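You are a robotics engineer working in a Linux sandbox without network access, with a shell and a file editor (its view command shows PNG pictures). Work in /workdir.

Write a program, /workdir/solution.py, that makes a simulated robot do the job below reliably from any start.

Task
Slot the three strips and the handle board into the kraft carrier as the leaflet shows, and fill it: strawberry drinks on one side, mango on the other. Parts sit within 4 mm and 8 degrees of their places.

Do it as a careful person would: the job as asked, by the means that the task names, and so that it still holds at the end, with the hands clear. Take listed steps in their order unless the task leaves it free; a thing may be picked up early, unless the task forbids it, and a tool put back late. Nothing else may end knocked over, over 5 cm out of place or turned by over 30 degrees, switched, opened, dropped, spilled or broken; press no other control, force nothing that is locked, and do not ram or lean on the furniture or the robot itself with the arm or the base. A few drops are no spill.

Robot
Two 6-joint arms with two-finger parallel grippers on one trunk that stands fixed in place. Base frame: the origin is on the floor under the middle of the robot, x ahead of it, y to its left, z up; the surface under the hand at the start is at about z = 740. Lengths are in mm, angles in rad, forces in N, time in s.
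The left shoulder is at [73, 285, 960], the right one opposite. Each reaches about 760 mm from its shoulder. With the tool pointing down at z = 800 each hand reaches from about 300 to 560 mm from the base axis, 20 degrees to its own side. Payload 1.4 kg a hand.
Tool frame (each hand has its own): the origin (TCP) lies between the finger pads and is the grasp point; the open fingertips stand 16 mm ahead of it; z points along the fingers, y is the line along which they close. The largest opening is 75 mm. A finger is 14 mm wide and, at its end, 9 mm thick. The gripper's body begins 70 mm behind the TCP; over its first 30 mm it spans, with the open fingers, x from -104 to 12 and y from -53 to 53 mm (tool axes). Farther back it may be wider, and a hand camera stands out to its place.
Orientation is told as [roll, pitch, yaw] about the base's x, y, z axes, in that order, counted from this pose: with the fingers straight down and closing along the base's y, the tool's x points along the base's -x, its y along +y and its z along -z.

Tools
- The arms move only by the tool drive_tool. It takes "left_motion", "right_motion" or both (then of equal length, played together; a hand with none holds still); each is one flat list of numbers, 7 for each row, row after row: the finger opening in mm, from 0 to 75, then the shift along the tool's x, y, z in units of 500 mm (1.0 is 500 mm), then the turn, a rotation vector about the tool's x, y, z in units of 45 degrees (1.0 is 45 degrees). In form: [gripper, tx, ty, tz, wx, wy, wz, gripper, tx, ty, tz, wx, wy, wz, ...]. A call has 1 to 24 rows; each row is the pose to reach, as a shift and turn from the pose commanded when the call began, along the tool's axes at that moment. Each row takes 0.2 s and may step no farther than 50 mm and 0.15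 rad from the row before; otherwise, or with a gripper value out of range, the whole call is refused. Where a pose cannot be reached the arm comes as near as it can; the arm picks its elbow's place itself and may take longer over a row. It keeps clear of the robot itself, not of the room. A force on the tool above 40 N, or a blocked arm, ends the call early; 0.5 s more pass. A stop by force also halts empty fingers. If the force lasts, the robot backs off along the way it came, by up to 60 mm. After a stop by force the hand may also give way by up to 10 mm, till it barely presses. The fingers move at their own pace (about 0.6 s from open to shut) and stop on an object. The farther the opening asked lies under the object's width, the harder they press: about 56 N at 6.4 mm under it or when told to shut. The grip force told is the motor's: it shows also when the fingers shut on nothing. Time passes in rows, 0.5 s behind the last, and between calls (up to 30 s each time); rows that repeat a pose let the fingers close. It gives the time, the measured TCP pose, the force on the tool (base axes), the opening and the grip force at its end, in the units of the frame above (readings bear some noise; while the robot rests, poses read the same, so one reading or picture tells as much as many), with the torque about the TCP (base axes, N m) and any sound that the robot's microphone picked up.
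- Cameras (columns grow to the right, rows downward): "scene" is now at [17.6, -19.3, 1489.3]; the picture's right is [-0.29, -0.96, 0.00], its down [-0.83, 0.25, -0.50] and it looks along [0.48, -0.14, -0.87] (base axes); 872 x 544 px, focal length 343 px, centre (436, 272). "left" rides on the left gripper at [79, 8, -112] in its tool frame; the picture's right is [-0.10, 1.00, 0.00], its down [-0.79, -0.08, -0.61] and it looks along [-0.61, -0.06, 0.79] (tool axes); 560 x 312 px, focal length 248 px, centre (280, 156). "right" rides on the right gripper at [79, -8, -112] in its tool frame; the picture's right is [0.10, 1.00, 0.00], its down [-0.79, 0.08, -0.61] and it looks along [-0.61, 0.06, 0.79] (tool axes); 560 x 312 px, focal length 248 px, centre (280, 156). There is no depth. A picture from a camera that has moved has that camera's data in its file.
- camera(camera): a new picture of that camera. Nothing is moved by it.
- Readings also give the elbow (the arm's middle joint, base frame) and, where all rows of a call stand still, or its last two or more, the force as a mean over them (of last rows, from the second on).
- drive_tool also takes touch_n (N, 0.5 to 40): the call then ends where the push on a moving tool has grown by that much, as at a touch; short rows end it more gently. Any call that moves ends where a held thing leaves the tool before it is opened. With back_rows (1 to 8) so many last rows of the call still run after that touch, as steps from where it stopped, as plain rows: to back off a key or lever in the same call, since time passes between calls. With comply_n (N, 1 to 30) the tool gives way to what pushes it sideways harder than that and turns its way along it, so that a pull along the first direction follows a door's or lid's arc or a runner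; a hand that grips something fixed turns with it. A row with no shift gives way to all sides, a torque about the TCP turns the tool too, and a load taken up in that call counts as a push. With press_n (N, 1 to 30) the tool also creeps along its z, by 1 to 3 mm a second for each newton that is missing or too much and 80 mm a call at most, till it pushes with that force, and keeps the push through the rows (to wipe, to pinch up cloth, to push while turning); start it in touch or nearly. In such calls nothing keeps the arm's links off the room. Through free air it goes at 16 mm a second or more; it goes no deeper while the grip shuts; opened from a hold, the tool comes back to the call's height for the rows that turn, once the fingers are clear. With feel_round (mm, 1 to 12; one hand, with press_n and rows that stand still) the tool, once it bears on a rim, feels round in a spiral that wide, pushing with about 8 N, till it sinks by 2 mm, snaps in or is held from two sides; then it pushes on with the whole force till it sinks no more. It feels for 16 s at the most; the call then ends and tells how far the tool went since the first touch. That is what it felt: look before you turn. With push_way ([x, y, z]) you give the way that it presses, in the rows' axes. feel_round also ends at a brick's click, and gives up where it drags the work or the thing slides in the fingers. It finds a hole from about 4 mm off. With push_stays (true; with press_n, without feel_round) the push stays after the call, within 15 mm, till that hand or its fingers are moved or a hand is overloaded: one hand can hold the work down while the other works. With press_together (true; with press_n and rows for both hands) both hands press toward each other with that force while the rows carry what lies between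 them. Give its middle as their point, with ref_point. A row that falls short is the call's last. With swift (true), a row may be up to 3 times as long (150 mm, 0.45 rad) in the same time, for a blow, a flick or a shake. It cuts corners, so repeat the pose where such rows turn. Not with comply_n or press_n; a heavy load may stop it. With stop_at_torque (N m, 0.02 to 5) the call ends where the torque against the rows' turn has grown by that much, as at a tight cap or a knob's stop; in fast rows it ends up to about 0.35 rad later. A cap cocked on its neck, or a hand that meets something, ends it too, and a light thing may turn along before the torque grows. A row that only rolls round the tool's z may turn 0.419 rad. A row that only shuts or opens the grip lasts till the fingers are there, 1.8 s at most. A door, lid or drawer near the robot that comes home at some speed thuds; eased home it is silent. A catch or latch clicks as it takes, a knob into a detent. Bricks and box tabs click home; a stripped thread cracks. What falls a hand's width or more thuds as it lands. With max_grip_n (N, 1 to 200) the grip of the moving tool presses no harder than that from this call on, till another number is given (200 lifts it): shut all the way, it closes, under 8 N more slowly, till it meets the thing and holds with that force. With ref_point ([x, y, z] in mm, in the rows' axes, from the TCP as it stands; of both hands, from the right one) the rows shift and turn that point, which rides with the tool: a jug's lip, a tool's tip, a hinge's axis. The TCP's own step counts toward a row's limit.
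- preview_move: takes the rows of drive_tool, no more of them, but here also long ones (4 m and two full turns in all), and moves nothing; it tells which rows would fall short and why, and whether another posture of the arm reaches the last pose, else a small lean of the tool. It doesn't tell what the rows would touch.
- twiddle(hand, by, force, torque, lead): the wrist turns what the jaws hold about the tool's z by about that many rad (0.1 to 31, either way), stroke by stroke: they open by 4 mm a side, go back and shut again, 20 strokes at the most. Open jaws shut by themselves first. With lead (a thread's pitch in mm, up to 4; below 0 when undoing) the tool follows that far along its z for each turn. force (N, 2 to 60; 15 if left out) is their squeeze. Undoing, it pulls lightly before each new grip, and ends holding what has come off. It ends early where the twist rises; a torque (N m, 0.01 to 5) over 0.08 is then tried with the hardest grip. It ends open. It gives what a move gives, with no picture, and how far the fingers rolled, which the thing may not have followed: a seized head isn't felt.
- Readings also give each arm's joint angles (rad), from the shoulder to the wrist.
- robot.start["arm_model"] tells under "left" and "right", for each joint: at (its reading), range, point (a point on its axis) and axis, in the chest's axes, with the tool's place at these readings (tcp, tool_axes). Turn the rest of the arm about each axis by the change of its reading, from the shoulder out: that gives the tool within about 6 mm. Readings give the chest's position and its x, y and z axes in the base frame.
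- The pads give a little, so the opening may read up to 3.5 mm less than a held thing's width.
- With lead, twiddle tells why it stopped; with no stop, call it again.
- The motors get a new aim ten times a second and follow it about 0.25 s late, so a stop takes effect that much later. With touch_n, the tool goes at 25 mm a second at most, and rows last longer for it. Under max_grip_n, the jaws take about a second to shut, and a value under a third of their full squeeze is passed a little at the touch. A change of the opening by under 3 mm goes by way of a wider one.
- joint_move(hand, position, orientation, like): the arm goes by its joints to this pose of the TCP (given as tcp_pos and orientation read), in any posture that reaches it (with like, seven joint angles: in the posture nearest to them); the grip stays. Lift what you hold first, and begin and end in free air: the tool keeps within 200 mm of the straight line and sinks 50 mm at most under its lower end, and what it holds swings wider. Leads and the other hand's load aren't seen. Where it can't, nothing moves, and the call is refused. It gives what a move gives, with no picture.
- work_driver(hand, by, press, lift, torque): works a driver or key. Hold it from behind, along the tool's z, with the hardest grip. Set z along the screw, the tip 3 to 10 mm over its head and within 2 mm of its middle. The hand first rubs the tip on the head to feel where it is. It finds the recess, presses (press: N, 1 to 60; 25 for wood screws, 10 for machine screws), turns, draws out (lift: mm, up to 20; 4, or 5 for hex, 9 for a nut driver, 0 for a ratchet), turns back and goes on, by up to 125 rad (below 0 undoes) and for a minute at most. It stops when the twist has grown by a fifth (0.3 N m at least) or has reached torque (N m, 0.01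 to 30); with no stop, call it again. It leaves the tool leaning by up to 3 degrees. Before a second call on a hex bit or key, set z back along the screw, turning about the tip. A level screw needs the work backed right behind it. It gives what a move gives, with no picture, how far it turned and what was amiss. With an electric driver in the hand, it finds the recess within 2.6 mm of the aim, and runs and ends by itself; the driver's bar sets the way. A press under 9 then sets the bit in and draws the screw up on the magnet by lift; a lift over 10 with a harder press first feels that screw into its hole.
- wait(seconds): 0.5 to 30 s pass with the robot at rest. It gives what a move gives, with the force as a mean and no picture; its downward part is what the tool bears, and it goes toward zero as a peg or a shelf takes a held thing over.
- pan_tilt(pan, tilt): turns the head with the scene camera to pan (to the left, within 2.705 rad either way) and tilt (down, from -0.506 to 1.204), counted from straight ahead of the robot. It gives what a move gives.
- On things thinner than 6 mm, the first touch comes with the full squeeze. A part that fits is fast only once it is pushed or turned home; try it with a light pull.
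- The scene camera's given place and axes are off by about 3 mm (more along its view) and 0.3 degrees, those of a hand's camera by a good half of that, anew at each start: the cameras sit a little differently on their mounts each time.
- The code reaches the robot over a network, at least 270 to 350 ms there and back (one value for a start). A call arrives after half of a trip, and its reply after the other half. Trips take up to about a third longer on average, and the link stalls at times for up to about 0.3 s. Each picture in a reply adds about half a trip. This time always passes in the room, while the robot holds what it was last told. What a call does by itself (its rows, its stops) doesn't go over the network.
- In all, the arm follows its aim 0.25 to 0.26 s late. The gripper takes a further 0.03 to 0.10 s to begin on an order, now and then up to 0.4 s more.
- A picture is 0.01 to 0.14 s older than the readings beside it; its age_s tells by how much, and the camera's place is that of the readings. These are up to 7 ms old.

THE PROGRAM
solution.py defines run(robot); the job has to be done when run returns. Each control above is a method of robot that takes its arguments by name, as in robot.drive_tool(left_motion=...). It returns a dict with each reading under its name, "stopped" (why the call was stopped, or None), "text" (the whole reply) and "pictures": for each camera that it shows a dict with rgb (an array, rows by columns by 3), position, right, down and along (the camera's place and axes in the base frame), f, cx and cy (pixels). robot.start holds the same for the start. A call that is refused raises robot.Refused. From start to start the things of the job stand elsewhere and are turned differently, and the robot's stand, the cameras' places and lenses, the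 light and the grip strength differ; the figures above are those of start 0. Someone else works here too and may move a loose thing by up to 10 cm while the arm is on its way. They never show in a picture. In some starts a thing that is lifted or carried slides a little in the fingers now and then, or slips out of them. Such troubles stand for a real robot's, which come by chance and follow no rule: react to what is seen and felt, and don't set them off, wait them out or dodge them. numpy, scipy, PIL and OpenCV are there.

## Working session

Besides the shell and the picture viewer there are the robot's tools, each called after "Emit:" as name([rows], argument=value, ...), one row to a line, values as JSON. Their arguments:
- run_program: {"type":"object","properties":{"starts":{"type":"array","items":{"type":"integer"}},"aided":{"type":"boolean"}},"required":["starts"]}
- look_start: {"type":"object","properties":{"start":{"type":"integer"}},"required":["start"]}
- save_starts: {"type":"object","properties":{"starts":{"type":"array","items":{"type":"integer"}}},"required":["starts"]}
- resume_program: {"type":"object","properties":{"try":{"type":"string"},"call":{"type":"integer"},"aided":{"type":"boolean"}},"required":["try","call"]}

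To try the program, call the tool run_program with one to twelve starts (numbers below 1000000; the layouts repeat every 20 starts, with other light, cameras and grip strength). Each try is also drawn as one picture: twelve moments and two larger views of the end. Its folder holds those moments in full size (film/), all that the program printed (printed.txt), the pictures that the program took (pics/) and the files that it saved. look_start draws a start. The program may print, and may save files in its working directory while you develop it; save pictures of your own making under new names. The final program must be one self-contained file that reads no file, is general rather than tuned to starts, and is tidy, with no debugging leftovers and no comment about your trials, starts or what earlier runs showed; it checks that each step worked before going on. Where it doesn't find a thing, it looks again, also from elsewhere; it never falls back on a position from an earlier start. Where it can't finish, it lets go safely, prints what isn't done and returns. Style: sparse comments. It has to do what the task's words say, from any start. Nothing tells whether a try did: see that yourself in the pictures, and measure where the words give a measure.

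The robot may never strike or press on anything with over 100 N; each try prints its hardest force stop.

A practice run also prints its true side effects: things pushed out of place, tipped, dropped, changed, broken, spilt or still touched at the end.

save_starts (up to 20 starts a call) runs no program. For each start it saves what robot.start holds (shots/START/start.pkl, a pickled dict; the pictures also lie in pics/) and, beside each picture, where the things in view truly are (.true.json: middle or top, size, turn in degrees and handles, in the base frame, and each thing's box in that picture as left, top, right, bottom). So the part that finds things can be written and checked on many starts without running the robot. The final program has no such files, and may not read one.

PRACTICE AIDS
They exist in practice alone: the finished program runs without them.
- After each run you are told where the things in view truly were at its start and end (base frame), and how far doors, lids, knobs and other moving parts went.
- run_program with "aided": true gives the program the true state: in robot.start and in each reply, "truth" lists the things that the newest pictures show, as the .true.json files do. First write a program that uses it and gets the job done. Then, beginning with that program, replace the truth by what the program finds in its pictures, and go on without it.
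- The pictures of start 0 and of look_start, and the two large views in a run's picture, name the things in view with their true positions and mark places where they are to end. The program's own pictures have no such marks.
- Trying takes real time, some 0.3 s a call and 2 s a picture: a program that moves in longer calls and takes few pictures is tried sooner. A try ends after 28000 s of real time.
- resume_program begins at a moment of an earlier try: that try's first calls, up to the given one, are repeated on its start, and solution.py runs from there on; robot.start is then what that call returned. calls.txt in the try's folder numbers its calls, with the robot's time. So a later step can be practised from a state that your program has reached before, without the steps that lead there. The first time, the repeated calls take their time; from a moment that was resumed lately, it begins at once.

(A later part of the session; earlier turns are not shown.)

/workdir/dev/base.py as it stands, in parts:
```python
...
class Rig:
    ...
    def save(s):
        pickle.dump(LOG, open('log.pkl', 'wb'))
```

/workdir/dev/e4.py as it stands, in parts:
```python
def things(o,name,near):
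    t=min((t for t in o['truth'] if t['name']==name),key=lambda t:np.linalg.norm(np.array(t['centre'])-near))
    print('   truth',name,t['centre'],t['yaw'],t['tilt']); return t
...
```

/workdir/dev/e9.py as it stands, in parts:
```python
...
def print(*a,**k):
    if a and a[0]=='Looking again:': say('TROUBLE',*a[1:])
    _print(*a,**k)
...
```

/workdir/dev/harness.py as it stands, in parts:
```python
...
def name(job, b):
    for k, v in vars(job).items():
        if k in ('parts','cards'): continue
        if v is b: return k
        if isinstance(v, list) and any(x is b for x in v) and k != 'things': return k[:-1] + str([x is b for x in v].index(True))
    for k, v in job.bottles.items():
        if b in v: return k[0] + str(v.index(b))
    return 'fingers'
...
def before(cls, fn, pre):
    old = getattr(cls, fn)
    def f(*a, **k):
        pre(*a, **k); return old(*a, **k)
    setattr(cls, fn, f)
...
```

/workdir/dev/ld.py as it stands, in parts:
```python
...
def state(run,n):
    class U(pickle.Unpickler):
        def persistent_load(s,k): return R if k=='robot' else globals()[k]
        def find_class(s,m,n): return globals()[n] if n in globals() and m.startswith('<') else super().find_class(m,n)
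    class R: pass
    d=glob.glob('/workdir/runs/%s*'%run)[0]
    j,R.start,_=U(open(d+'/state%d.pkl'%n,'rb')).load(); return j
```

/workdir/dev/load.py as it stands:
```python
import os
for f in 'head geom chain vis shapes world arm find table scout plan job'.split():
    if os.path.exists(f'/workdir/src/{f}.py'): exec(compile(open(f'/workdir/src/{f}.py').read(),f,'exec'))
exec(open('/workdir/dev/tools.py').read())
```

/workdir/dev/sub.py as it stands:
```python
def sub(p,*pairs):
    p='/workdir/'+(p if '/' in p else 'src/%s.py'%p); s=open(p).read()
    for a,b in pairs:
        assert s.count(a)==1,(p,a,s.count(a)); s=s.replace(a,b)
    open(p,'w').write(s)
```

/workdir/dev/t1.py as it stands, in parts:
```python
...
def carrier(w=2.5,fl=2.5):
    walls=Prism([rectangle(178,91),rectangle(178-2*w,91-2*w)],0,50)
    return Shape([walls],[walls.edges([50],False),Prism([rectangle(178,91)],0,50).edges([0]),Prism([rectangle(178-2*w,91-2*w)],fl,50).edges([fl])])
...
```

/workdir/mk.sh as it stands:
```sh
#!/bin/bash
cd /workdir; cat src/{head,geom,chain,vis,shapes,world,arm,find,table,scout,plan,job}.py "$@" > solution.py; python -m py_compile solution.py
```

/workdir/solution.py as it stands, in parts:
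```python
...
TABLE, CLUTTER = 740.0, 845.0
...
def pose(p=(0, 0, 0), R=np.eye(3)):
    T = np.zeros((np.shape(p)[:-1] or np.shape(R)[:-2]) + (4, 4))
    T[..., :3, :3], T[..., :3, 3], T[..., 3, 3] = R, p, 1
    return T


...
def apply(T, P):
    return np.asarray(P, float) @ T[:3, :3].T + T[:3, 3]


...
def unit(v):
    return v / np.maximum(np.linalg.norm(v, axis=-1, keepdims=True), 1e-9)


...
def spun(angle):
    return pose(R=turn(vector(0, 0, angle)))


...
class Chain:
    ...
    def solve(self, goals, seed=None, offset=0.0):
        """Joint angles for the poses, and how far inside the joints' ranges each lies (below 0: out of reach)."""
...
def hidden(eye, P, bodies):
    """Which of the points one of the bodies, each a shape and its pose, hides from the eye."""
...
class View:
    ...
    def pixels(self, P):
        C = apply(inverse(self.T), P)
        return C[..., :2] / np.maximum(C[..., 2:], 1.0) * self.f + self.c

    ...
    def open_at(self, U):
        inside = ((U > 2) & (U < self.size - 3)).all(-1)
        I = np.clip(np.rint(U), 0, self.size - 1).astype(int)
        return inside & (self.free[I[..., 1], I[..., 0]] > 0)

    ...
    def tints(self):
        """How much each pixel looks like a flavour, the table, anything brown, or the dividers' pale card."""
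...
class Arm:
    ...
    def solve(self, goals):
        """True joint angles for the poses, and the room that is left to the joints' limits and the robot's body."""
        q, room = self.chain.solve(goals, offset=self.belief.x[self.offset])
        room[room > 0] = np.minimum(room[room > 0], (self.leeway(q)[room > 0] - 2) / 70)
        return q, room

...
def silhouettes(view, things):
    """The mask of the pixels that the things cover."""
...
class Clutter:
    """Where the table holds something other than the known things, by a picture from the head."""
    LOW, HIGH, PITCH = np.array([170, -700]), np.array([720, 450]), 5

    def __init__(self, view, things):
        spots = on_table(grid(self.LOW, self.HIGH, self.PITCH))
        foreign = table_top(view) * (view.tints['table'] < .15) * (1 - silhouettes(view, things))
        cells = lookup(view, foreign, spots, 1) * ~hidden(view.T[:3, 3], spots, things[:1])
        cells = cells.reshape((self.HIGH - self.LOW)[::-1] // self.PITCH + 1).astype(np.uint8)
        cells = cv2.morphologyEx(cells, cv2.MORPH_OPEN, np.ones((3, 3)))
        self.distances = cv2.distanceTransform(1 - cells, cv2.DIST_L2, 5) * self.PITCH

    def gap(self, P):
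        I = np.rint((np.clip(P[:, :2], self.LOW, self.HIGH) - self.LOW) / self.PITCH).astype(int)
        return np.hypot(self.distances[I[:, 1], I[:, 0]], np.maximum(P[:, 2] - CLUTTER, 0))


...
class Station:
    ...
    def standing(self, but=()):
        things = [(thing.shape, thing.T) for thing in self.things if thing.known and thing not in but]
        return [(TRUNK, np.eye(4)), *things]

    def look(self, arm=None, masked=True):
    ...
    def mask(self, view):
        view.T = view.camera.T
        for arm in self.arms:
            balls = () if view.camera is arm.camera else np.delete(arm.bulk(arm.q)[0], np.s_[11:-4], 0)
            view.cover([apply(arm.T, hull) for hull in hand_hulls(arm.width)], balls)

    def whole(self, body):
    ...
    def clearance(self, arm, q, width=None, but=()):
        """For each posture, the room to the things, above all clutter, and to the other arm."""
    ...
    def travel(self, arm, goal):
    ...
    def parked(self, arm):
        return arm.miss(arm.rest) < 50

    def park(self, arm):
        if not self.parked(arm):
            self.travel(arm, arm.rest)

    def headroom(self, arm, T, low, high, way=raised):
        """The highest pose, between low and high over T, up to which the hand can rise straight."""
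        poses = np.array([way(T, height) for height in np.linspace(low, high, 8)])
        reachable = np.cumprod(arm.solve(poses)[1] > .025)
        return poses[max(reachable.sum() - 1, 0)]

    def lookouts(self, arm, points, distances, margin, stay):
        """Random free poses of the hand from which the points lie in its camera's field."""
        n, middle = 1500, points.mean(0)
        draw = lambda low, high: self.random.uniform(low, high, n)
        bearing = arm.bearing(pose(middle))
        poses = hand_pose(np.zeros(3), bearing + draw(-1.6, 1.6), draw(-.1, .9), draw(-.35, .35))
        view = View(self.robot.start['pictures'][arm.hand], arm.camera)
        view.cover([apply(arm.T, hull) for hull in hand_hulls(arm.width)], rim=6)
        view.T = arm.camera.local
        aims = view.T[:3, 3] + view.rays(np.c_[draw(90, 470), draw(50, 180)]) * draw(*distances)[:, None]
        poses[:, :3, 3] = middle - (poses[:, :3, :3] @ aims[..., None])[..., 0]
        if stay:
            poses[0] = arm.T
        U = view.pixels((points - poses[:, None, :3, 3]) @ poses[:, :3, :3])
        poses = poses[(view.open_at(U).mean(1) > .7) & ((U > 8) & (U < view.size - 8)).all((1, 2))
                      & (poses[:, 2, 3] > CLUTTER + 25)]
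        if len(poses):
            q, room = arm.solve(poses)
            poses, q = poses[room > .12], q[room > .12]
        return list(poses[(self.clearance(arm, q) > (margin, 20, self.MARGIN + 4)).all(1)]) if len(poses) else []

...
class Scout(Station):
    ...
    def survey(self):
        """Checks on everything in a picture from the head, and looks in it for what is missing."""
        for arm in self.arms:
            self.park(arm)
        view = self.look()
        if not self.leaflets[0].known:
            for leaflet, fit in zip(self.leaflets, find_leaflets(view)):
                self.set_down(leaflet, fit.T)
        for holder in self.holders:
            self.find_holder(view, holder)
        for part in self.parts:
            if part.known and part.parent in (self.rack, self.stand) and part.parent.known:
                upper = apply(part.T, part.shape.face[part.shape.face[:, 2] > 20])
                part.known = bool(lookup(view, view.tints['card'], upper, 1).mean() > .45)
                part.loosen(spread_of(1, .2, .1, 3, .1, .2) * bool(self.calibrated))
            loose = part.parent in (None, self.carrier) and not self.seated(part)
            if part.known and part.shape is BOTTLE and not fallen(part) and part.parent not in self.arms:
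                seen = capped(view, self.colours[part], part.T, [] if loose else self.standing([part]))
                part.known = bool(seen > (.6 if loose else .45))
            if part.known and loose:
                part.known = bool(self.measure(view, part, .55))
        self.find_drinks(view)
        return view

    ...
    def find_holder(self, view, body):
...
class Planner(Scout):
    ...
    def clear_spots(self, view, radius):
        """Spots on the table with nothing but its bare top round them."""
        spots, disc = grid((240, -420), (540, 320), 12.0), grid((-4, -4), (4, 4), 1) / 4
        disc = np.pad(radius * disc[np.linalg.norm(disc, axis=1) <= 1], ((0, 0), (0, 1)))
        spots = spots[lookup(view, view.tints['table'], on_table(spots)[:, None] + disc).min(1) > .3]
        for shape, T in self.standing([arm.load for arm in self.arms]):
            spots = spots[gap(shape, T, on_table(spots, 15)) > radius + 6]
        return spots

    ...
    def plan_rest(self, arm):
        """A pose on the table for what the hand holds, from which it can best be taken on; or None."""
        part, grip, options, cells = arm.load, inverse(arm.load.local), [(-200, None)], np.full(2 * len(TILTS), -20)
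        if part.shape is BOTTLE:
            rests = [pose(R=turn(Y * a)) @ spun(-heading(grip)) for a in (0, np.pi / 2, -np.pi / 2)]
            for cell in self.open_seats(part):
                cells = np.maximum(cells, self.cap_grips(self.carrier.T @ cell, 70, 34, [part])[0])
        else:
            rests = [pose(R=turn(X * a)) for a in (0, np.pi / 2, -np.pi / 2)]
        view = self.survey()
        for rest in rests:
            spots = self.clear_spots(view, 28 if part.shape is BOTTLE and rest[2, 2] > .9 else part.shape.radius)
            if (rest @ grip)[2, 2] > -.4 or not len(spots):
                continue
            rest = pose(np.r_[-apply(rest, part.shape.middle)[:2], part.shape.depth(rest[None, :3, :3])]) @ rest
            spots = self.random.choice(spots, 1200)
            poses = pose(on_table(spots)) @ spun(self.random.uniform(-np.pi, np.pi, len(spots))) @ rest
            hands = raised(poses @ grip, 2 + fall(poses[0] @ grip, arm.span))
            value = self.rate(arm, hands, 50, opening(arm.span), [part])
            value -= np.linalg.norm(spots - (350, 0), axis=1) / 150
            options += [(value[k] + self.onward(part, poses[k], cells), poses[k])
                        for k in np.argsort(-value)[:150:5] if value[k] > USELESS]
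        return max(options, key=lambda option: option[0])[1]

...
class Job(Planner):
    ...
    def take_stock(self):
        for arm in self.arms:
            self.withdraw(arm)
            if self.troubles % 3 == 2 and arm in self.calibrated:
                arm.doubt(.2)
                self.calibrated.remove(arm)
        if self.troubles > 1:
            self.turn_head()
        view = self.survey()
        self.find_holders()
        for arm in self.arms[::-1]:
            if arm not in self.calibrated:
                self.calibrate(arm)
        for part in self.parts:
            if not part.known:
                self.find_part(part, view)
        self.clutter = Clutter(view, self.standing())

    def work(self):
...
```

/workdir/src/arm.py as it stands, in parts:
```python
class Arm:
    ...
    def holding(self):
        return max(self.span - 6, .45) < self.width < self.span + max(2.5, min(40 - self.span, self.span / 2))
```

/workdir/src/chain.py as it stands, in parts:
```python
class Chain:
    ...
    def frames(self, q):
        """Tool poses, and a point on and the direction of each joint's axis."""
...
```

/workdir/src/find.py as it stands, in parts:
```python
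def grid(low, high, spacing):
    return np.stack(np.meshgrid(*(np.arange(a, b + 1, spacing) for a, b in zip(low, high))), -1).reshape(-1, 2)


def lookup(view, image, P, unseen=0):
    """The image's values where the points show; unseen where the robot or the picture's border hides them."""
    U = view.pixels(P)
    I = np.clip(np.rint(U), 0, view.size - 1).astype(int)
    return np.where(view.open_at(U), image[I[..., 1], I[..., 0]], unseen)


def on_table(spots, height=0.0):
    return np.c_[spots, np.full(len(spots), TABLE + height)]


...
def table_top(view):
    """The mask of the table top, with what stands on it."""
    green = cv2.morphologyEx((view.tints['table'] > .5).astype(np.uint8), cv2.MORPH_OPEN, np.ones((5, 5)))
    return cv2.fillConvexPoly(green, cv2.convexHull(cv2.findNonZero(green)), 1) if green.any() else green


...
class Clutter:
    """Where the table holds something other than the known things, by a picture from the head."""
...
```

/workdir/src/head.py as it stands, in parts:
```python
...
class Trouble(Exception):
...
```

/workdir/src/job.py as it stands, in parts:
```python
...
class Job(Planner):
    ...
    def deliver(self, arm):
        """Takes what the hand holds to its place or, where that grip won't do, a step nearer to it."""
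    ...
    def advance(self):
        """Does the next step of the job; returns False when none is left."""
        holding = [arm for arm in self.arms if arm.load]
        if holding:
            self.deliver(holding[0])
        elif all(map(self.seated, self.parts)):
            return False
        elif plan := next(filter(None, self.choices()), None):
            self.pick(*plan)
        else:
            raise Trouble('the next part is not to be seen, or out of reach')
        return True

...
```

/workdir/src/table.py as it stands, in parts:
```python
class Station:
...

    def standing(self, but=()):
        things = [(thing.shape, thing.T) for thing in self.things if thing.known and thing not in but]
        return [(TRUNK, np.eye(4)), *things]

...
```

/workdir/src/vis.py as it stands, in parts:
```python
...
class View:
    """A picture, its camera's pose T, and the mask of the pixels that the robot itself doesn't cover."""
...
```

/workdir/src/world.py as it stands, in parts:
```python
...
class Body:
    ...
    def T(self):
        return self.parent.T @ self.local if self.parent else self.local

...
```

```bash
cd /workdir && python - <<'E'
import glob,os
calls=[l.split() for l in open('runs/043_start114/calls.txt')]
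cams=[(int(c[0]),float(c[1])) for c in calls if c[3]=='camera']
pics=sorted(os.path.basename(p) for p in glob.glob('runs/043_start114/pics/*.png'))
print(len(cams),len(pics),pics[:6])
pp=[p for p in pics if not p.startswith('000')]
for (n,t),p in zip(cams,pp):
    if 150<n<300: print(n,t,p)
E
cat runs/043_start114/pics/262_scene.json | head -c 600
```

```text
178 181 ['000_left.png', '000_right.png', '000_scene.png', '006_scene.png', '010_right.png', '017_left.png']
152 318.1 180_right.png
157 326.4 186_right.png
161 333.2 190_right.png
163 342.3 193_right.png
165 345.7 195_right.png
169 351.6 199_right.png
171 357.4 201_right.png
174 362.9 205_right.png
179 371.1 210_right.png
183 377.4 214_right.png
186 391.0 218_left.png
188 394.3 220_left.png
194 402.2 226_left.png
197 414.4 230_left.png
200 419.9 233_left.png
202 423.2 235_left.png
207 431.8 241_left.png
211 439.8 245_left.png
213 448.5 247_left.png
216 452.8 250_left.png
220 458.9 255_left.png
227 474.4 262_scene.png
229 485.1 264_right.png
232 501.6 268_right.png
234 504.9 270_right.png
238 511.4 274_right.png
240 518.6 276_scene.png
248 549.1 285_scene.png
250 559.4 287_right.png
254 574.8 291_left.png
258 591.6 296_right.png
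260 603.1 298_right.png
263 621.0 302_left.png
266 640.2 305_right.png
268 656.7 308_right.png
270 671.6 310_right.png
272 688.6 312_right.png
274 691.5 315_right.png
279 698.0 320_right.png
281 702.6 322_right.png
285 708.3 326_right.png
290 717.2 331_right.png
294 724.5 335_right.png
296 732.9 338_right.png
298 735.4 340_right.png
{"position": [11.6, -23.4, 1485.3], "right": [-0.3766, -0.9264, 0.0], "down": [-0.8309, 0.3378, -0.4421], "along": [0.4096, -0.1665, -0.897], "f": 374.0, "cx": 436.0, "cy": 272.0, "age_s": 0.032}
```

```bash
cd /workdir && python - <<'E'
from PIL import Image, ImageDraw
d='runs/043_start114/pics/'
names=['245_left','247_left','250_left','255_left','262_scene','264_right','268_right','270_right','274_right','276_scene','285_scene','287_right']
W,H=560,312
im=Image.new('RGB',(W*3,H*4))
for i,n in enumerate(names):
    p=Image.open(d+n+'.png').convert('RGB')
    if 'scene' in n: p=p.crop((280,190,640,390)).resize((W,H),Image.LANCZOS)
    ImageDraw.Draw(p).text((4,4),n,fill='yellow')
    im.paste(p,(i%3*W,i//3*H))
im.save('tmp/a.png')
E
```

```text
(no output)
```

View /workdir/tmp/a.png

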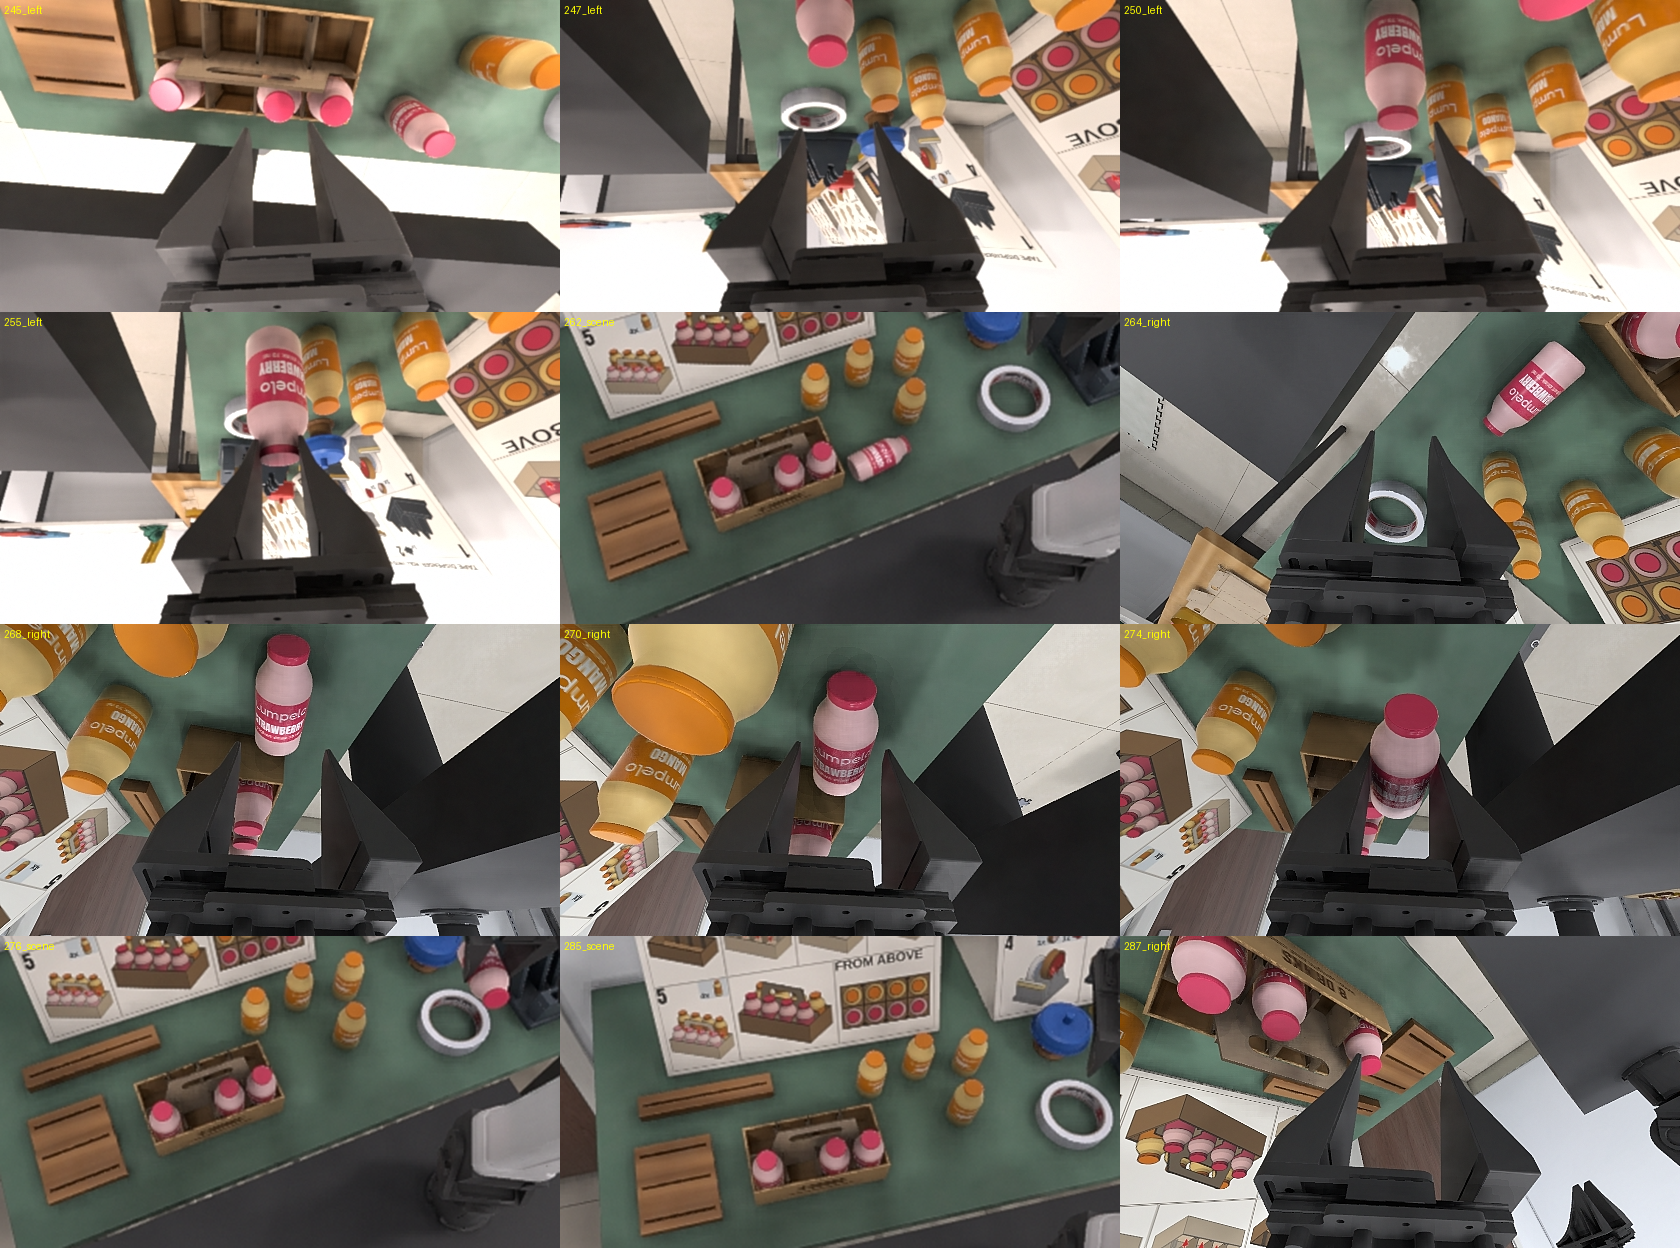

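```bash
cd /workdir && cat runs/0[2-4]*/printed.txt | grep "Looking again" | sed 's/\[.*//' | sort | uniq -c | sort -rn; ls -d runs/0[2-4]* | wc -l; echo; for r in 038 039 040 041 042; do cat runs/${r}_*/printed.txt 2>/dev/null| grep "Looking again" | sed 's/\[.*//' ; done | sort | uniq -c | sort -rn; ls -d runs/03[89]_* runs/04[012]_* | wc -l; sed -n 80,140p dev/harness.py; cat dev/drop.py; cat dev/ld.py
```

```text
     39 Looking again: a part slipped out of the fingers
     38 Looking again: the next part is not to be seen, or out of reach
     18 Looking again: a thing is not where it was
     10 Looking again: the hand does not get to a part
      8 Looking again: there is no spot to put a part down on
      8 Looking again: the fingers missed a part
      5 Looking again: the part in the fingers is not as it should be
      2 Looking again: the right arm was stopped on its way
      1 Looking again: the left hand cannot reach 
      1 Looking again: the left arm finds no free way to 
      1 Looking again: a part would not go in
57

      7 Looking again: a thing is not where it was
      4 Looking again: a part slipped out of the fingers
      2 Looking again: the hand does not get to a part
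      1 Looking again: the next part is not to be seen, or out of reach
      1 Looking again: a part would not go in
23
            return o.__name__ if isinstance(o, type) and globals().get(o.__name__) is o and o.__module__.startswith('<') else None
    with open('state%d.pkl' % r.n, 'wb') as f: P(f).dump((job, r.start, r.n))
    say('CHECKPOINT', r.n, 'cpu %.0f' % time.process_time())
def restore(path, robot):
    class U(pickle.Unpickler):
        def persistent_load(s, k): return robot if k == 'robot' else globals()[k]
    job, robot.start, robot.n = U(open(path, 'rb')).load()
    return job
def finish(job):
    for e in PICS: e['pic'] = dict(e['pic'], rgb=cv2.imencode('.png', e['pic']['rgb'][..., :3])[1])
    pickle.dump(PICS, open('pics.pkl', 'wb')); pickle.dump(JOINTS, open('joints.pkl', 'wb'))
    for a in job.arms: say(a.hand, 'offset', job.belief.x[a.offset] * 1e3, 'lash %.1f' % (job.belief.x[a.lash] * 1e3), 'friction', a.friction * 10)
FALLS=[]
_find_fallen=find_fallen
def find_fallen(views,shape,tint,others,guesses,random):
    t0=time.process_time(); f=_find_fallen(views,shape,tint,others,guesses,random)
    key=lambda s:[k for k in ('CARRIER','RACK','STAND','LEAFLET','STRIP','BOARD','BOTTLE','TRUNK') if globals()[k] is s][0]
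    FALLS.append(dict(looks=[[e is v.entry for e in PICS].index(True) for v in views],Ts=[v.T for v in views],shape=key(shape),tint=tint,others=[(key(s),T) for s,T in others],guesses=list(guesses),T=f.T))
    pickle.dump(FALLS,open('falls.pkl','wb')); m=apply(f.T,shape.middle)
    want={'BOTTLE':tint,'STRIP':'cross strip','BOARD':'handle board'}[key(shape)]
    near=min([np.linalg.norm(m-t['centre']) for v in views for t in v.entry['truth'] or [] if t['name'].startswith(want)]+[999])
    say('  FALLEN',key(shape),tint,len(views),m,'axis',f.T[:3,2],'%.2f/%d'%(f.share,f.count),'truth off %.0f'%near,'cpu %.0f'%(time.process_time()-t0)); return f
before(Job,'set_aside',lambda j,a: say('==== ASIDE',name(j,a.load),a.hand))
before(Job,'hand_over',lambda j,a,T,G: say('==== HANDOVER',name(j,a.load),a.hand,T[:3,3]))
spy(Job,'plan_rescue',lambda r,j,p,T,*a: bool(a) or say('  rescue %.1f'%r[0],r[1] and r[1].hand,r[2] is not None and r[2][:3,3]))
DROP=dict(p=.45,kinds='SBb',phases=('lift','travel','hover'),seed=0,most=99)
class Dropper:
    def __init__(s): s.plan=None; s.phase=None; s.n=0; s.rng=None
D=Dropper()
def _arm_pick(j,p,a,G):
    if D.rng is None: D.rng=np.random.default_rng(int(abs(j.robot.start['left_tcp_pos'][0])*10)+DROP['seed'])
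    kind='b' if p.shape is BOTTLE else 'S' if p.shape is STRIP else 'B'
    D.phase='lift'; D.plan=None
    if kind in DROP['kinds'] and not getattr(p,'dropped',0) and D.n<DROP['most'] and D.rng.random()<DROP['p']: D.plan=(D.rng.choice(DROP['phases']),D.rng.uniform(*DROP.get('when',(.15,.95))))
before(Job,'pick',_arm_pick)
before(Job,'deliver',lambda j,a: setattr(D,'phase','travel'))
before(Job,'line_up',lambda j,*a: setattr(D,'phase','late'))
_slide=Arm.slide
def slide(arm,*a,**k):
    if arm.load and D.phase=='travel': D.phase='hover'
    return _slide(arm,*a,**k)
Arm.slide=slide
_send=Arm.send
def send(arm,aims,**k):
    if arm.load and D.plan and D.plan[0]==D.phase and len(aims)>=2 and arm.grip==0:
        r=arm.robot; at=min(int(D.plan[1]*len(aims)),len(aims)-1); say('DROP',D.plan,at,len(aims)); print('inject',D.plan[0],'call',r.n); D.plan=None; D.n+=1; arm.load.dropped=1
        aims=np.vstack([aims,[aims[-1]]*6]); count=[0]
        class W:
            def drive_tool(s,**a):
                key=arm.hand+'_motion'; rows=np.reshape(a[key],(-1,7))
                for row in rows:
                    if at<=count[0]<at+4: row[0]=min(75,arm.span+22)
                    count[0]+=1
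                return r.drive_tool(**dict(a,**{key:rows.ravel().tolist()}))
        arm.robot=W()
        try: return _send(arm,aims,**k)
        finally: arm.robot=r
    return _send(arm,aims,**k)
Arm.send=send
exec(open('/workdir/dev/load.py').read())
def state(run,n):
    class U(pickle.Unpickler):
        def persistent_load(s,k): return R if k=='robot' else globals()[k]
        def find_class(s,m,n): return globals()[n] if n in globals() and m.startswith('<') else super().find_class(m,n)
    class R: pass
    d=glob.glob('/workdir/runs/%s*'%run)[0]
    j,R.start,_=U(open(d+'/state%d.pkl'%n,'rb')).load(); return j
```

```bash
cd /workdir && cat dev/load.py; cat > dev/inland.py <<'E'
exec(open('/workdir/dev/ld.py').read())
import sys
for d in sorted(glob.glob('/workdir/runs/04[012]_*')):
    run=d.split('/')[-1]
    J=pickle.load(open(d+'/joints.pkl','rb')); P=pickle.load(open(d+'/pics.pkl','rb'))
    ns=sorted(int(re.findall(r'state(\d+)',f)[0]) for f in glob.glob(d+'/state*.pkl'))
    job=state(run,ns[1])
    e=P[0]; pic=dict(e['pic'],rgb=cv2.imdecode(e['pic']['rgb'],1)); v=View(pic); v.T=e['T']
    spots=on_table(grid(Clutter.LOW,Clutter.HIGH,5))
    top=lookup(v,table_top(v),spots).reshape((Clutter.HIGH-Clutter.LOW)[::-1]//5+1).astype(np.uint8)
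    top=np.maximum.accumulate(top,1); D=cv2.distanceTransform(top,cv2.DIST_L2,5)*5
    def inland(P):
        I=np.rint((np.clip(P[:,:2],Clutter.LOW,Clutter.HIGH)-Clutter.LOW)/5).astype(int); return D[I[:,1],I[:,0]]
    rows=[]
    for j in J:
        if j['load']:
            arm=job.arms[j['hand']=='right']; T=arm.chain.frames(np.vstack([j['q0'],j['path']]))[0]; a=inland(T[:,:3,3])
            rows.append((a.min(),a[0],a[-1],T[:,2,3].max(),j['call']))
    rows=np.array(rows); dip=rows[:,0]-np.minimum(rows[:,1],rows[:,2])
    k=dip.argmin(); m=rows[:,0].argmin()
    c=job.carrier.T[:2,3]; iy=int((c[1]+700)/5); ix=int((c[0]+60-170)/5)
    print(run,'carrier',c.round(),'front',170+5*top[iy].argmax(),'left',450-5*top[::-1,ix].argmax(),'| min',rows[m].round(),'dip',rows[k].round(),'zmax %.0f'%rows[:,3].max())
E
sed -i '1a import re' dev/inland.py; python dev/inland.py
```

```text
import os
for f in 'head geom chain vis shapes world arm find table scout plan job'.split():
    if os.path.exists(f'/workdir/src/{f}.py'): exec(compile(open(f'/workdir/src/{f}.py').read(),f,'exec'))
exec(open('/workdir/dev/tools.py').read())
040_start47 carrier [318. -14.] front 190 left 245 | min [ 31.  31.  31. 903. 241.] dip [ 86. 200.  95. 979. 166.] zmax 996
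040_start48 carrier [447.   8.] front 295 left 285 | min [  0. 136.   0. 985. 377.] dip [155. 165. 160. 967. 133.] zmax 1067
040_start49 carrier [369.  11.] front 245 left 295 | min [   0.  125.    0. 1018.  160.] dip [ 75. 185.  85. 998. 272.] zmax 1021
040_start50 carrier [318. -84.] front 195 left 195 | min [ 60.  60.  60. 903. 310.] dip [141. 252. 146. 964. 244.] zmax 1003
040_start51 carrier [404. -18.] front 300 left 280 | min [ 10.  10.  10. 905. 213.] dip [ 75.  75.  75. 870.  21.] zmax 1026
040_start52 carrier [262. -91.] front 200 left 185 | min [ 25. 165.  25. 990. 247.] dip [ 70.  75.  75. 913.  22.] zmax 996
041_start53 carrier [315. -35.] front 240 left 235 | min [   0.   85.    0. 1060.  115.] dip [  80.  155.   85. 1009.  111.] zmax 1081
041_start54 carrier [ 308. -101.] front 195 left 190 | min [ 45.  90.  45. 986. 355.] dip [ 75.  75.  75. 868.  23.] zmax 997
041_start55 carrier [292. -92.] front 195 left 195 | min [ 25.  65.  30. 980. 173.] dip [ 70.  75.  85. 923.  27.] zmax 995
041_start56 carrier [389.  78.] front 295 left 345 | min [   0.  125.    0. 1027.  349.] dip [ 85. 160.  90. 969. 121.] zmax 1027
041_start57 carrier [417.  17.] front 240 left 340 | min [ 50.  50.  50. 906. 283.] dip [ 86.  86.  86. 870.  18.] zmax 1041
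041_start58 carrier [296. -33.] front 195 left 245 | min [ 60. 225.  60. 980. 190.] dip [110. 116. 120. 927.  58.] zmax 1067
041_start59 carrier [436. -53.] front 345 left 240 | min [ 85.  85.  85. 870.  21.] dip [ 85.  85.  85. 870.  21.] zmax 955
041_start60 carrier [396. -50.] front 295 left 235 | min [ 70.  75.  70. 986. 208.] dip [ 85.  85.  85. 870.  23.] zmax 1061
042_start59 carrier [436. -53.] front 345 left 240 | min [  55.  115.   55. 1011.  197.] dip [ 85.  85.  85. 869.  22.] zmax 1017
042_start79 carrier [433. -49.] front 340 left 250 | min [  0. 195.   0. 995. 402.] dip [  55.  133.   65. 1001.  178.] zmax 1020
```

```bash
cd /workdir && cat > dev/high.py <<'E'
exec(open('/workdir/dev/ld.py').read())
import re,sys
for d in sorted(glob.glob('/workdir/runs/04[012]_*')):
    run=d.split('/')[-1]
    J=pickle.load(open(d+'/joints.pkl','rb'))
    ns=sorted(int(re.findall(r'state(\d+)',f)[0]) for f in glob.glob(d+'/state*.pkl'))
    job=state(run,ns[1]); out=[]
    for j in J:
        if j['load'] and len(j['path'])>8:
            arm=job.arms[j['hand']=='right']; T=arm.chain.frames(np.vstack([j['q0'],j['path']]))[0]
            L=np.linalg.norm(np.diff(T[:,:3,3],axis=0),axis=1).sum(); 
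            if L>90: out.append('%d:%d/%d/%d(%d)'%(j['call'],T[0,2,3],T[:,2,3].max(),T[-1,2,3],len(j['sent'])))
    print(run[-2:],' '.join(out))
E
python dev/high.py
```

```text
47 24:868/904/898(18) 79:868/913/898(20) 108:871/927/900(22) 135:929/987/963(10) 166:903/979/947(20) 189:902/996/946(29) 213:900/957/946(29) 244:899/944/944(27) 273:902/975/946(19) 297:902/971/947(17) 341:900/960/945(11)
48 22:867/926/898(18) 65:868/916/898(18) 101:867/943/898(19) 133:918/966/961(10) 181:898/999/946(15) 206:899/1007/947(10) 234:898/975/945(13) 265:888/1066/941(23) 288:902/968/946(20) 321:901/942/906(9) 351:901/971/906(19) 377:900/984/984(16) 380:984/984/880(27) 396:899/981/915(20)
49 21:869/913/898(19) 53:868/928/897(22) 90:868/929/898(21) 156:924/979/961(10) 160:916/1018/984(25) 164:984/984/907(26) 192:903/959/947(12) 221:901/954/946(10) 248:905/1013/948(32) 272:900/997/946(18) 297:900/978/944(22) 330:901/1021/946(17) 355:900/985/923(23) 382:898/959/946(12)
50 23:867/906/898(22) 49:867/910/898(22) 78:867/917/898(21) 109:919/967/954(11) 144:903/1001/947(34) 168:902/946/946(12) 193:901/1002/945(13) 215:901/984/945(23) 244:903/963/947(10) 289:901/958/945(15) 312:901/972/945(20)
51 23:870/924/898(20) 56:867/925/897(21) 96:868/947/897(23) 126:923/1002/962(13) 164:898/980/946(11) 215:900/946/946(12) 239:900/1025/945(12) 264:901/973/945(15) 289:903/980/947(18) 318:900/963/920(15) 345:897/946/946(11)
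52 22:867/913/897(20) 55:867/923/897(20) 99:866/921/897(22) 129:923/995/963(11) 164:902/979/947(14) 190:902/971/946(24) 228:984/984/879(22) 247:902/990/946(29) 274:902/984/984(14) 276:984/984/878(23) 293:902/985/947(29) 317:902/962/946(12) 340:901/967/945(14) 362:900/973/945(12) 384:899/974/944(19)
53 22:868/900/898(20) 48:868/922/897(21) 78:867/937/897(22) 111:923/1008/963(13) 115:914/1059/984(29) 119:987/987/909(26) 134:915/1026/984(27) 139:981/1012/968(28) 173:902/1080/946(32) 197:900/971/946(14) 220:901/982/946(29) 254:902/971/946(17) 331:903/947/947(10) 357:899/986/945(19) 382:901/958/946(10)
54 25:868/913/896(19) 91:868/919/899(21) 130:865/916/894(19) 178:923/979/961(11) 227:904/995/946(36) 253:901/971/947(15) 277:899/966/946(38) 302:902/997/948(15) 355:960/985/984(21) 358:986/986/879(23) 376:901/972/947(25) 404:900/983/945(17) 431:900/948/946(12) 454:901/989/946(16)
55 27:868/922/898(26) 57:867/932/898(26) 84:867/914/895(20) 115:923/995/961(13) 148:903/947/947(13) 173:904/979/947(27) 195:900/970/944(18) 223:900/971/946(20) 246:901/962/947(12) 293:901/971/945(18) 317:903/994/947(15)
56 21:867/910/896(20) 50:869/944/898(21) 92:869/921/898(18) 121:906/968/961(18) 150:901/970/945(20) 174:901/977/946(16) 201:900/970/945(16) 231:895/972/945(22) 256:900/946/946(9) 291:899/958/915(14) 323:903/961/916(18) 349:901/1027/984(16) 352:983/983/879(35) 373:900/971/943(12)
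57 20:868/923/898(16) 47:867/933/897(18) 74:867/931/897(20) 110:920/995/961(20) 154:899/972/945(11) 179:897/945/945(10) 212:901/955/945(11) 235:897/959/944(19) 260:901/972/946(20) 285:900/1041/946(24) 320:902/977/914(21) 358:897/1004/944(15)
58 21:867/912/898(17) 58:868/927/897(20) 107:869/923/898(20) 132:926/984/962(11) 164:902/973/947(19) 190:900/979/946(11) 214:903/980/946(30) 238:902/970/946(33) 261:899/1066/946(19) 288:907/984/947(21) 311:900/983/947(14) 333:901/946/945(13)
59 23:868/928/898(20) 73:869/927/898(21) 106:867/955/897(23)
60 25:868/925/898(20) 62:867/926/898(21) 88:870/943/898(22) 124:919/1061/962(16) 155:901/970/945(13) 180:901/978/946(28) 208:897/985/944(12) 237:899/1052/946(20) 264:903/955/947(11) 315:899/955/945(10) 337:902/972/930(20)
59 24:870/917/898(20) 53:868/933/898(22) 87:868/980/897(22) 117:886/1016/960(17) 151:897/972/946(16) 174:899/992/946(19) 197:898/1011/945(14) 223:898/989/945(17) 254:897/944/944(12) 293:915/966/947(13) 322:893/956/945(10) 350:904/948/948(11)
79 21:868/919/898(20) 54:870/933/898(22) 92:869/980/897(22) 124:885/1019/964(17) 156:902/971/947(13) 178:901/1000/946(21) 202:899/976/946(14) 229:896/990/946(18) 254:900/946/946(13) 297:893/952/944(17) 337:899/961/947(10) 402:900/995/984(21) 404:986/986/879(17) 419:902/954/947(18)
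```

```bash
cd /workdir && cp -r src old/src_i && python - <<'E'
exec(open('dev/sub.py').read())
sub('find',
('''    """Where the table holds something other than the known things, by a picture from the head."""
''','''    """Where the table ends and where it holds something other than the known things, by a picture from the head."""
'''),
('''        spots = on_table(grid(self.LOW, self.HIGH, self.PITCH))
        foreign = table_top(view) * (view.tints['table'] < .15) * (1 - silhouettes(view, things))
        cells = lookup(view, foreign, spots, 1) * ~hidden(view.T[:3, 3], spots, things[:1])
        cells = cells.reshape((self.HIGH - self.LOW)[::-1] // self.PITCH + 1).astype(np.uint8)
        cells = cv2.morphologyEx(cells, cv2.MORPH_OPEN, np.ones((3, 3)))
        self.distances = cv2.distanceTransform(1 - cells, cv2.DIST_L2, 5) * self.PITCH

    def gap(self, P):
        I = np.rint((np.clip(P[:, :2], self.LOW, self.HIGH) - self.LOW) / self.PITCH).astype(int)
        return np.hypot(self.distances[I[:, 1], I[:, 0]], np.maximum(P[:, 2] - CLUTTER, 0))
''','''        spots, top = on_table(grid(self.LOW, self.HIGH, self.PITCH)), table_top(view)
        as_map = lambda values: values.reshape((self.HIGH - self.LOW)[::-1] // self.PITCH + 1).astype(np.uint8)
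        foreign = top * (view.tints['table'] < .15) * (1 - silhouettes(view, things))
        foreign = as_map(lookup(view, foreign, spots, 1) * ~hidden(view.T[:3, 3], spots, things[:1]))
        free = 1 - cv2.morphologyEx(foreign, cv2.MORPH_OPEN, np.ones((3, 3)))
        firm = np.maximum.accumulate(as_map(lookup(view, top, spots)), 1)
        self.to_clutter, self.to_edge = (cv2.distanceTransform(m, cv2.DIST_L2, 5) * self.PITCH for m in (free, firm))

    def cells(self, P):
        return tuple(np.rint((np.clip(P[:, :2], self.LOW, self.HIGH) - self.LOW) / self.PITCH).astype(int).T[::-1])

    def gap(self, P):
        return np.hypot(self.to_clutter[self.cells(P)], np.maximum(P[:, 2] - CLUTTER, 0))

    def inland(self, P):
        """How far the points are from an edge that a thing could fall over."""
        return self.to_edge[self.cells(P)]
'''))
sub('table',
('''    def park(self, arm):
        if not self.parked(arm):
            self.travel(arm, arm.rest)
''','''    def park(self, arm):
        if not arm.load and not self.parked(arm):
            self.travel(arm, arm.rest)

    def stand_by(self, arm, body):
        """Has a hand wait with its load well over the table, where it hides little round the body from the head."""
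        height = arm.T[2, 3] + self.MARGIN + 8 - self.clearance(arm, arm.q)[0, 1]
        spots = self.random.uniform((250, -400, height), (520, 300, height), (1500, 3))
        spots = spots[self.clutter.inland(spots) > 70]
        poses = pose(spots) @ spun(self.random.uniform(-1.2, 1.2, len(spots))) @ pose(R=arm.T[:3, :3])
        q, room = arm.solve(poses)
        eye, bulk = self.head.T[:3, 3], arm.bulk(q)[:, :, None]
        rays = unit(apply(body.T, np.pad(grid((-120, -90), (120, 90), 60), ((0, 0), (0, 1)))) - eye)
        covered = (np.linalg.norm(np.cross(bulk[..., :3] - eye, rays), axis=3) < bulk[..., 3]).any(1).mean(1)
        value = np.minimum(self.clutter.inland(spots), 120) / 150 - 3 * covered - .1 * np.abs(q - arm.q).sum(1)
        free = (room > .08) & (self.clearance(arm, q) > self.MARGIN + 2).all(1)
        if free.any():
            self.travel(arm, poses[free][value[free].argmax()])
'''),
('''                      & (poses[:, 2, 3] > CLUTTER + 25)]
''','''                      & (poses[:, 2, 3] > CLUTTER + 25)]
        if arm.load:
            poses = poses[self.clutter.inland(poses[:, :3, 3]) > 70]
'''))
sub('scout',
('''        for arm in self.arms:
            self.park(arm)
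        view = self.look()
''','''        for arm in sorted(self.arms, key=lambda arm: bool(arm.load)):
            self.stand_by(arm, self.carrier) if arm.load else self.park(arm)
        view, loaded = self.look(), any(arm.load for arm in self.arms)
        in_view = lambda body: not loaded or view.open_at(view.pixels(apply(body.T, body.shape.skin))).mean() > .9
'''),
('''            self.find_holder(view, holder)
        for part in self.parts:
''','''            if holder is self.carrier or in_view(holder):
                self.find_holder(view, holder)
        for part in filter(in_view, self.parts):
'''))
sub('plan',
('''        spots = spots[lookup(view, view.tints['table'], on_table(spots)[:, None] + disc).min(1) > .3]
''','''        spots = spots[lookup(view, view.tints['table'], on_table(spots)[:, None] + disc, 1).min(1) > .3]
        spots = spots[np.minimum(self.clutter.gap(on_table(spots)), self.clutter.inland(spots)) > radius + 4]
'''),
("        view = self.survey()\n","        view = self.look()\n"),
('''            value -= np.linalg.norm(spots - (350, 0), axis=1) / 150
''','''            value += np.minimum(self.clutter.inland(spots), 120) / 30 - np.hypot(*(spots - arm.T[:2, 3]).T) / 100
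'''))
sub('job',
('''        self.clutter = Clutter(view, self.standing())
''','''        if not any(arm.load for arm in self.arms):
            self.clutter = Clutter(view, self.standing())
'''))
E
cat dev/sub.py; ./mk.sh; awk 'length>120' solution.py
```

```text
def sub(p,*pairs):
    p='/workdir/'+(p if '/' in p else 'src/%s.py'%p); s=open(p).read()
    for a,b in pairs:
        assert s.count(a)==1,(p,a,s.count(a)); s=s.replace(a,b)
    open(p,'w').write(s)
```

```bash
cd /workdir && python - <<'E'
exec(open('dev/sub.py').read())
sub('scout',
('''        for arm in sorted(self.arms, key=lambda arm: bool(arm.load)):
            self.stand_by(arm, self.carrier) if arm.load else self.park(arm)
        view, loaded = self.look(), any(arm.load for arm in self.arms)
        in_view = lambda body: not loaded or view.open_at(view.pixels(apply(body.T, body.shape.skin))).mean() > .9
''','''        for arm in self.arms:
            self.park(arm)
        busy = self.busy()
        if busy:
            self.stand_by(busy, self.carrier)
        view = self.look()
        in_view = lambda body: not busy or view.open_at(view.pixels(apply(body.T, body.shape.skin))).mean() > .9
'''))
sub('table',
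('''    def standing(self, but=()):
''','''    def busy(self):
        return next((arm for arm in self.arms if arm.load), None)

    def standing(self, but=()):
'''))
sub('job',
("        if not any(arm.load for arm in self.arms):\n","        if not self.busy():\n"),
('''        holding = [arm for arm in self.arms if arm.load]
        if holding:
            self.deliver(holding[0])
''','''        if self.busy():
            self.deliver(self.busy())
'''))
E
cat > dev/cfg.py <<'E'
DROP.update(p=.3,kinds='b',phases=('lift','travel'),when=(.1,.5),most=2,seed=3); MOST=7
FAKE={'strip1':1,'board':2,'s1':1,'m2':2}
def _fake(j,a,p,*r):
    if FAKE.get(name(j,p),0)>0: FAKE[name(j,p)]-=1; raise Trouble('fake')
before(Job,'line_up',_fake)
before(Station,'stand_by',lambda j,a,b: say('==== STANDBY',name(j,a.load),a.hand))
E
./dev/mk; cat dev/st.sh
```

```text
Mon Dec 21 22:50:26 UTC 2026
#!/bin/bash
for d in /workdir/runs/$1*; do echo "## ${d##*/}"; grep -E '^(====|TROUBLE|DROP|  FALLEN|  rescue|Traceback|[A-Za-z]*Error)| look .* scene' $d/trace.txt | awk '/ look /{l=$2;next} /FALLEN/{print $0,"@"l;next} {print}' | sed -e 's/  */ /g' -e 's/==== //' -e "s/np.str_//" | cut -c1-140 | awk '/^(PICK|INSERT)/{printf "%s %s %s; ",$1,$2,substr($3,1,1);next}{print}'; echo; done
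```

Emit:
run_program(starts=[61,68], aided=true)

```text
start 61: the program ran to its end; ended at 478 s after 188 calls; force stops 0; side effects: drinks handle is still touched; picture: runs/044_start61/film.png
truly, at the start (base frame, mm): kraft drinks carrier middle [290.0, 20.0, 765.0], turned -91.0 degrees; cross strip middle [270.0, 185.0, 771.0], turned -90.0 degrees; cross strip middle [315.0, 185.0, 771.0], turned -90.0 degrees; cross strip middle [360.0, 185.0, 771.0], turned -90.0 degrees; handle board middle [437.0, 130.0, 798.0], turned -90.0 degrees; strawberry drink middle [392.0, -19.0, 782.0], turned 147.0 degrees; strawberry drink middle [410.0, -266.0, 782.0], turned 19.0 degrees; strawberry drink middle [249.0, -268.0, 782.0], turned -4.0 degrees; strawberry drink middle [426.0, -92.0, 782.0], turned -103.0 degrees; mango drink middle [257.0, -146.0, 782.0], turned -68.0 degrees; mango drink middle [332.0, -158.0, 782.0], turned -66.0 degrees; mango drink middle [335.0, -273.0, 782.0], turned -16.0 degrees; mango drink middle [406.0, -153.0, 782.0], turned 4.0 degrees; leaflet middle [578.0, -7.0, 873.0], turned -90.0 degrees; double-sided tape roll middle [295.0, -375.0, 752.0], turned -90.0 degrees; narrow hub middle [415.0, -400.0, 793.0], turned -90.0 degrees
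truly, at the end (base frame, mm): kraft drinks carrier middle [291.0, 21.0, 765.0], turned -91.0 degrees; cross strip middle [292.0, 65.0, 771.0], turned -1.0 degrees; cross strip middle [291.0, 22.0, 771.0], turned -1.0 degrees; cross strip middle [291.0, -23.0, 771.0], turned -1.0 degrees; handle board middle [382.0, 58.0, 935.0], turned -112.0 degrees; strawberry drink middle [392.0, -19.0, 782.0], turned 147.0 degrees; strawberry drink middle [410.0, -266.0, 782.0], turned 19.0 degrees; strawberry drink middle [249.0, -268.0, 782.0], turned -4.0 degrees; strawberry drink middle [426.0, -92.0, 782.0], turned -103.0 degrees; mango drink middle [257.0, -146.0, 782.0], turned -68.0 degrees; mango drink middle [332.0, -158.0, 782.0], turned -66.0 degrees; mango drink middle [335.0, -273.0, 782.0], turned -16.0 degrees; mango drink middle [406.0, -153.0, 782.0], turned 4.0 degrees; double-sided tape roll middle [295.0, -375.0, 752.0], turned -90.0 degrees; narrow hub middle [415.0, -400.0, 793.0], turned -90.0 degrees; tape dispenser middle [324.0, -540.0, 785.0], turned -90.0 degrees
Looking again: fake
Looking again: the right arm finds no free way to [ 442. -133.  918.]
Looking again: fake
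Looking again: fake
Looking again: there is no spot to put a part down on
Looking again: there is no spot to put a part down on
Looking again: there is no spot to put a part down on
Looking again: there is no spot to put a part down on
seated 3 cpu 137

start 68: the program ran to its end; ended at 1727 s after 785 calls; force stops 0; side effects: none; picture: runs/044_start68/film.png
truly, at the start (base frame, mm): kraft drinks carrier middle [442.0, 12.0, 765.0], turned -104.0 degrees; cross strip middle [370.0, 185.0, 771.0], turned -90.0 degrees; cross strip middle [415.0, 185.0, 771.0], turned -90.0 degrees; cross strip middle [460.0, 185.0, 771.0], turned -90.0 degrees; handle board middle [537.0, 130.0, 798.0], turned -90.0 degrees; strawberry drink middle [356.0, -133.0, 782.0], turned -98.0 degrees; strawberry drink middle [511.0, -127.0, 782.0], turned -108.0 degrees; strawberry drink middle [395.0, -269.0, 782.0], turned -12.0 degrees; strawberry drink middle [434.0, -139.0, 782.0], turned 119.0 degrees; mango drink middle [544.0, -60.0, 782.0], turned 92.0 degrees; mango drink middle [358.0, -193.0, 782.0], turned 28.0 degrees; mango drink middle [422.0, -204.0, 782.0], turned 168.0 degrees; mango drink middle [468.0, -280.0, 782.0], turned 174.0 degrees; double-sided tape roll middle [395.0, -375.0, 752.0], turned -90.0 degrees; narrow hub middle [515.0, -400.0, 793.0], turned -90.0 degrees; leaflet middle [681.0, -26.0, 873.0], turned -90.0 degrees
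truly, at the end (base frame, mm): kraft drinks carrier middle [442.0, 10.0, 765.0], turned -104.0 degrees; cross strip middle [453.0, 52.0, 771.0], turned -14.0 degrees; cross strip middle [442.0, 10.0, 771.0], turned -14.0 degrees; cross strip middle [432.0, -32.0, 771.0], turned -14.0 degrees; handle board middle [442.0, 10.0, 798.0], turned -104.0 degrees; strawberry drink middle [436.0, 80.0, 786.0], turned -94.0 degrees; strawberry drink middle [417.0, -6.0, 786.0], turned -78.0 degrees; strawberry drink middle [406.0, -48.0, 786.0], turned 12.0 degrees; strawberry drink middle [427.0, 35.0, 786.0], turned 166.0 degrees; mango drink middle [425.0, -208.0, 782.0], turned -165.0 degrees; mango drink middle [481.0, 68.0, 786.0], turned 48.0 degrees; mango drink middle [456.0, -18.0, 786.0], turned -78.0 degrees; mango drink middle [448.0, -58.0, 786.0], turned 134.0 degrees; double-sided tape roll middle [395.0, -375.0, 752.0], turned -90.0 degrees; tape dispenser middle [424.0, -540.0, 785.0], turned -90.0 degrees; narrow hub middle [515.0, -400.0, 793.0], turned -90.0 degrees
truly, parts that move: light switch rocker turns from -7 (shut) to 7 (open) degrees: 7 at the start, 7 to 7 on the way, 7 at the end; door lever turns from 0 (shut) to 40 (open) degrees: -0 at the start, -0 to -0 on the way, -0 at the end
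Looking again: fake
Looking again: fake
Looking again: fake
Looking again: fake
inject travel call 374
Looking again: a part slipped out of the fingers
inject travel call 390
Looking again: a part slipped out of the fingers
Looking again: fake
Looking again: fake
Looking again: a part slipped out of the fingers
call 725 stopped: stopped in row 1 (right hand): the held thing left the tool; the commanded pose is now the measured one
Not in place: a mango drink
seated 11 cpu 512
```

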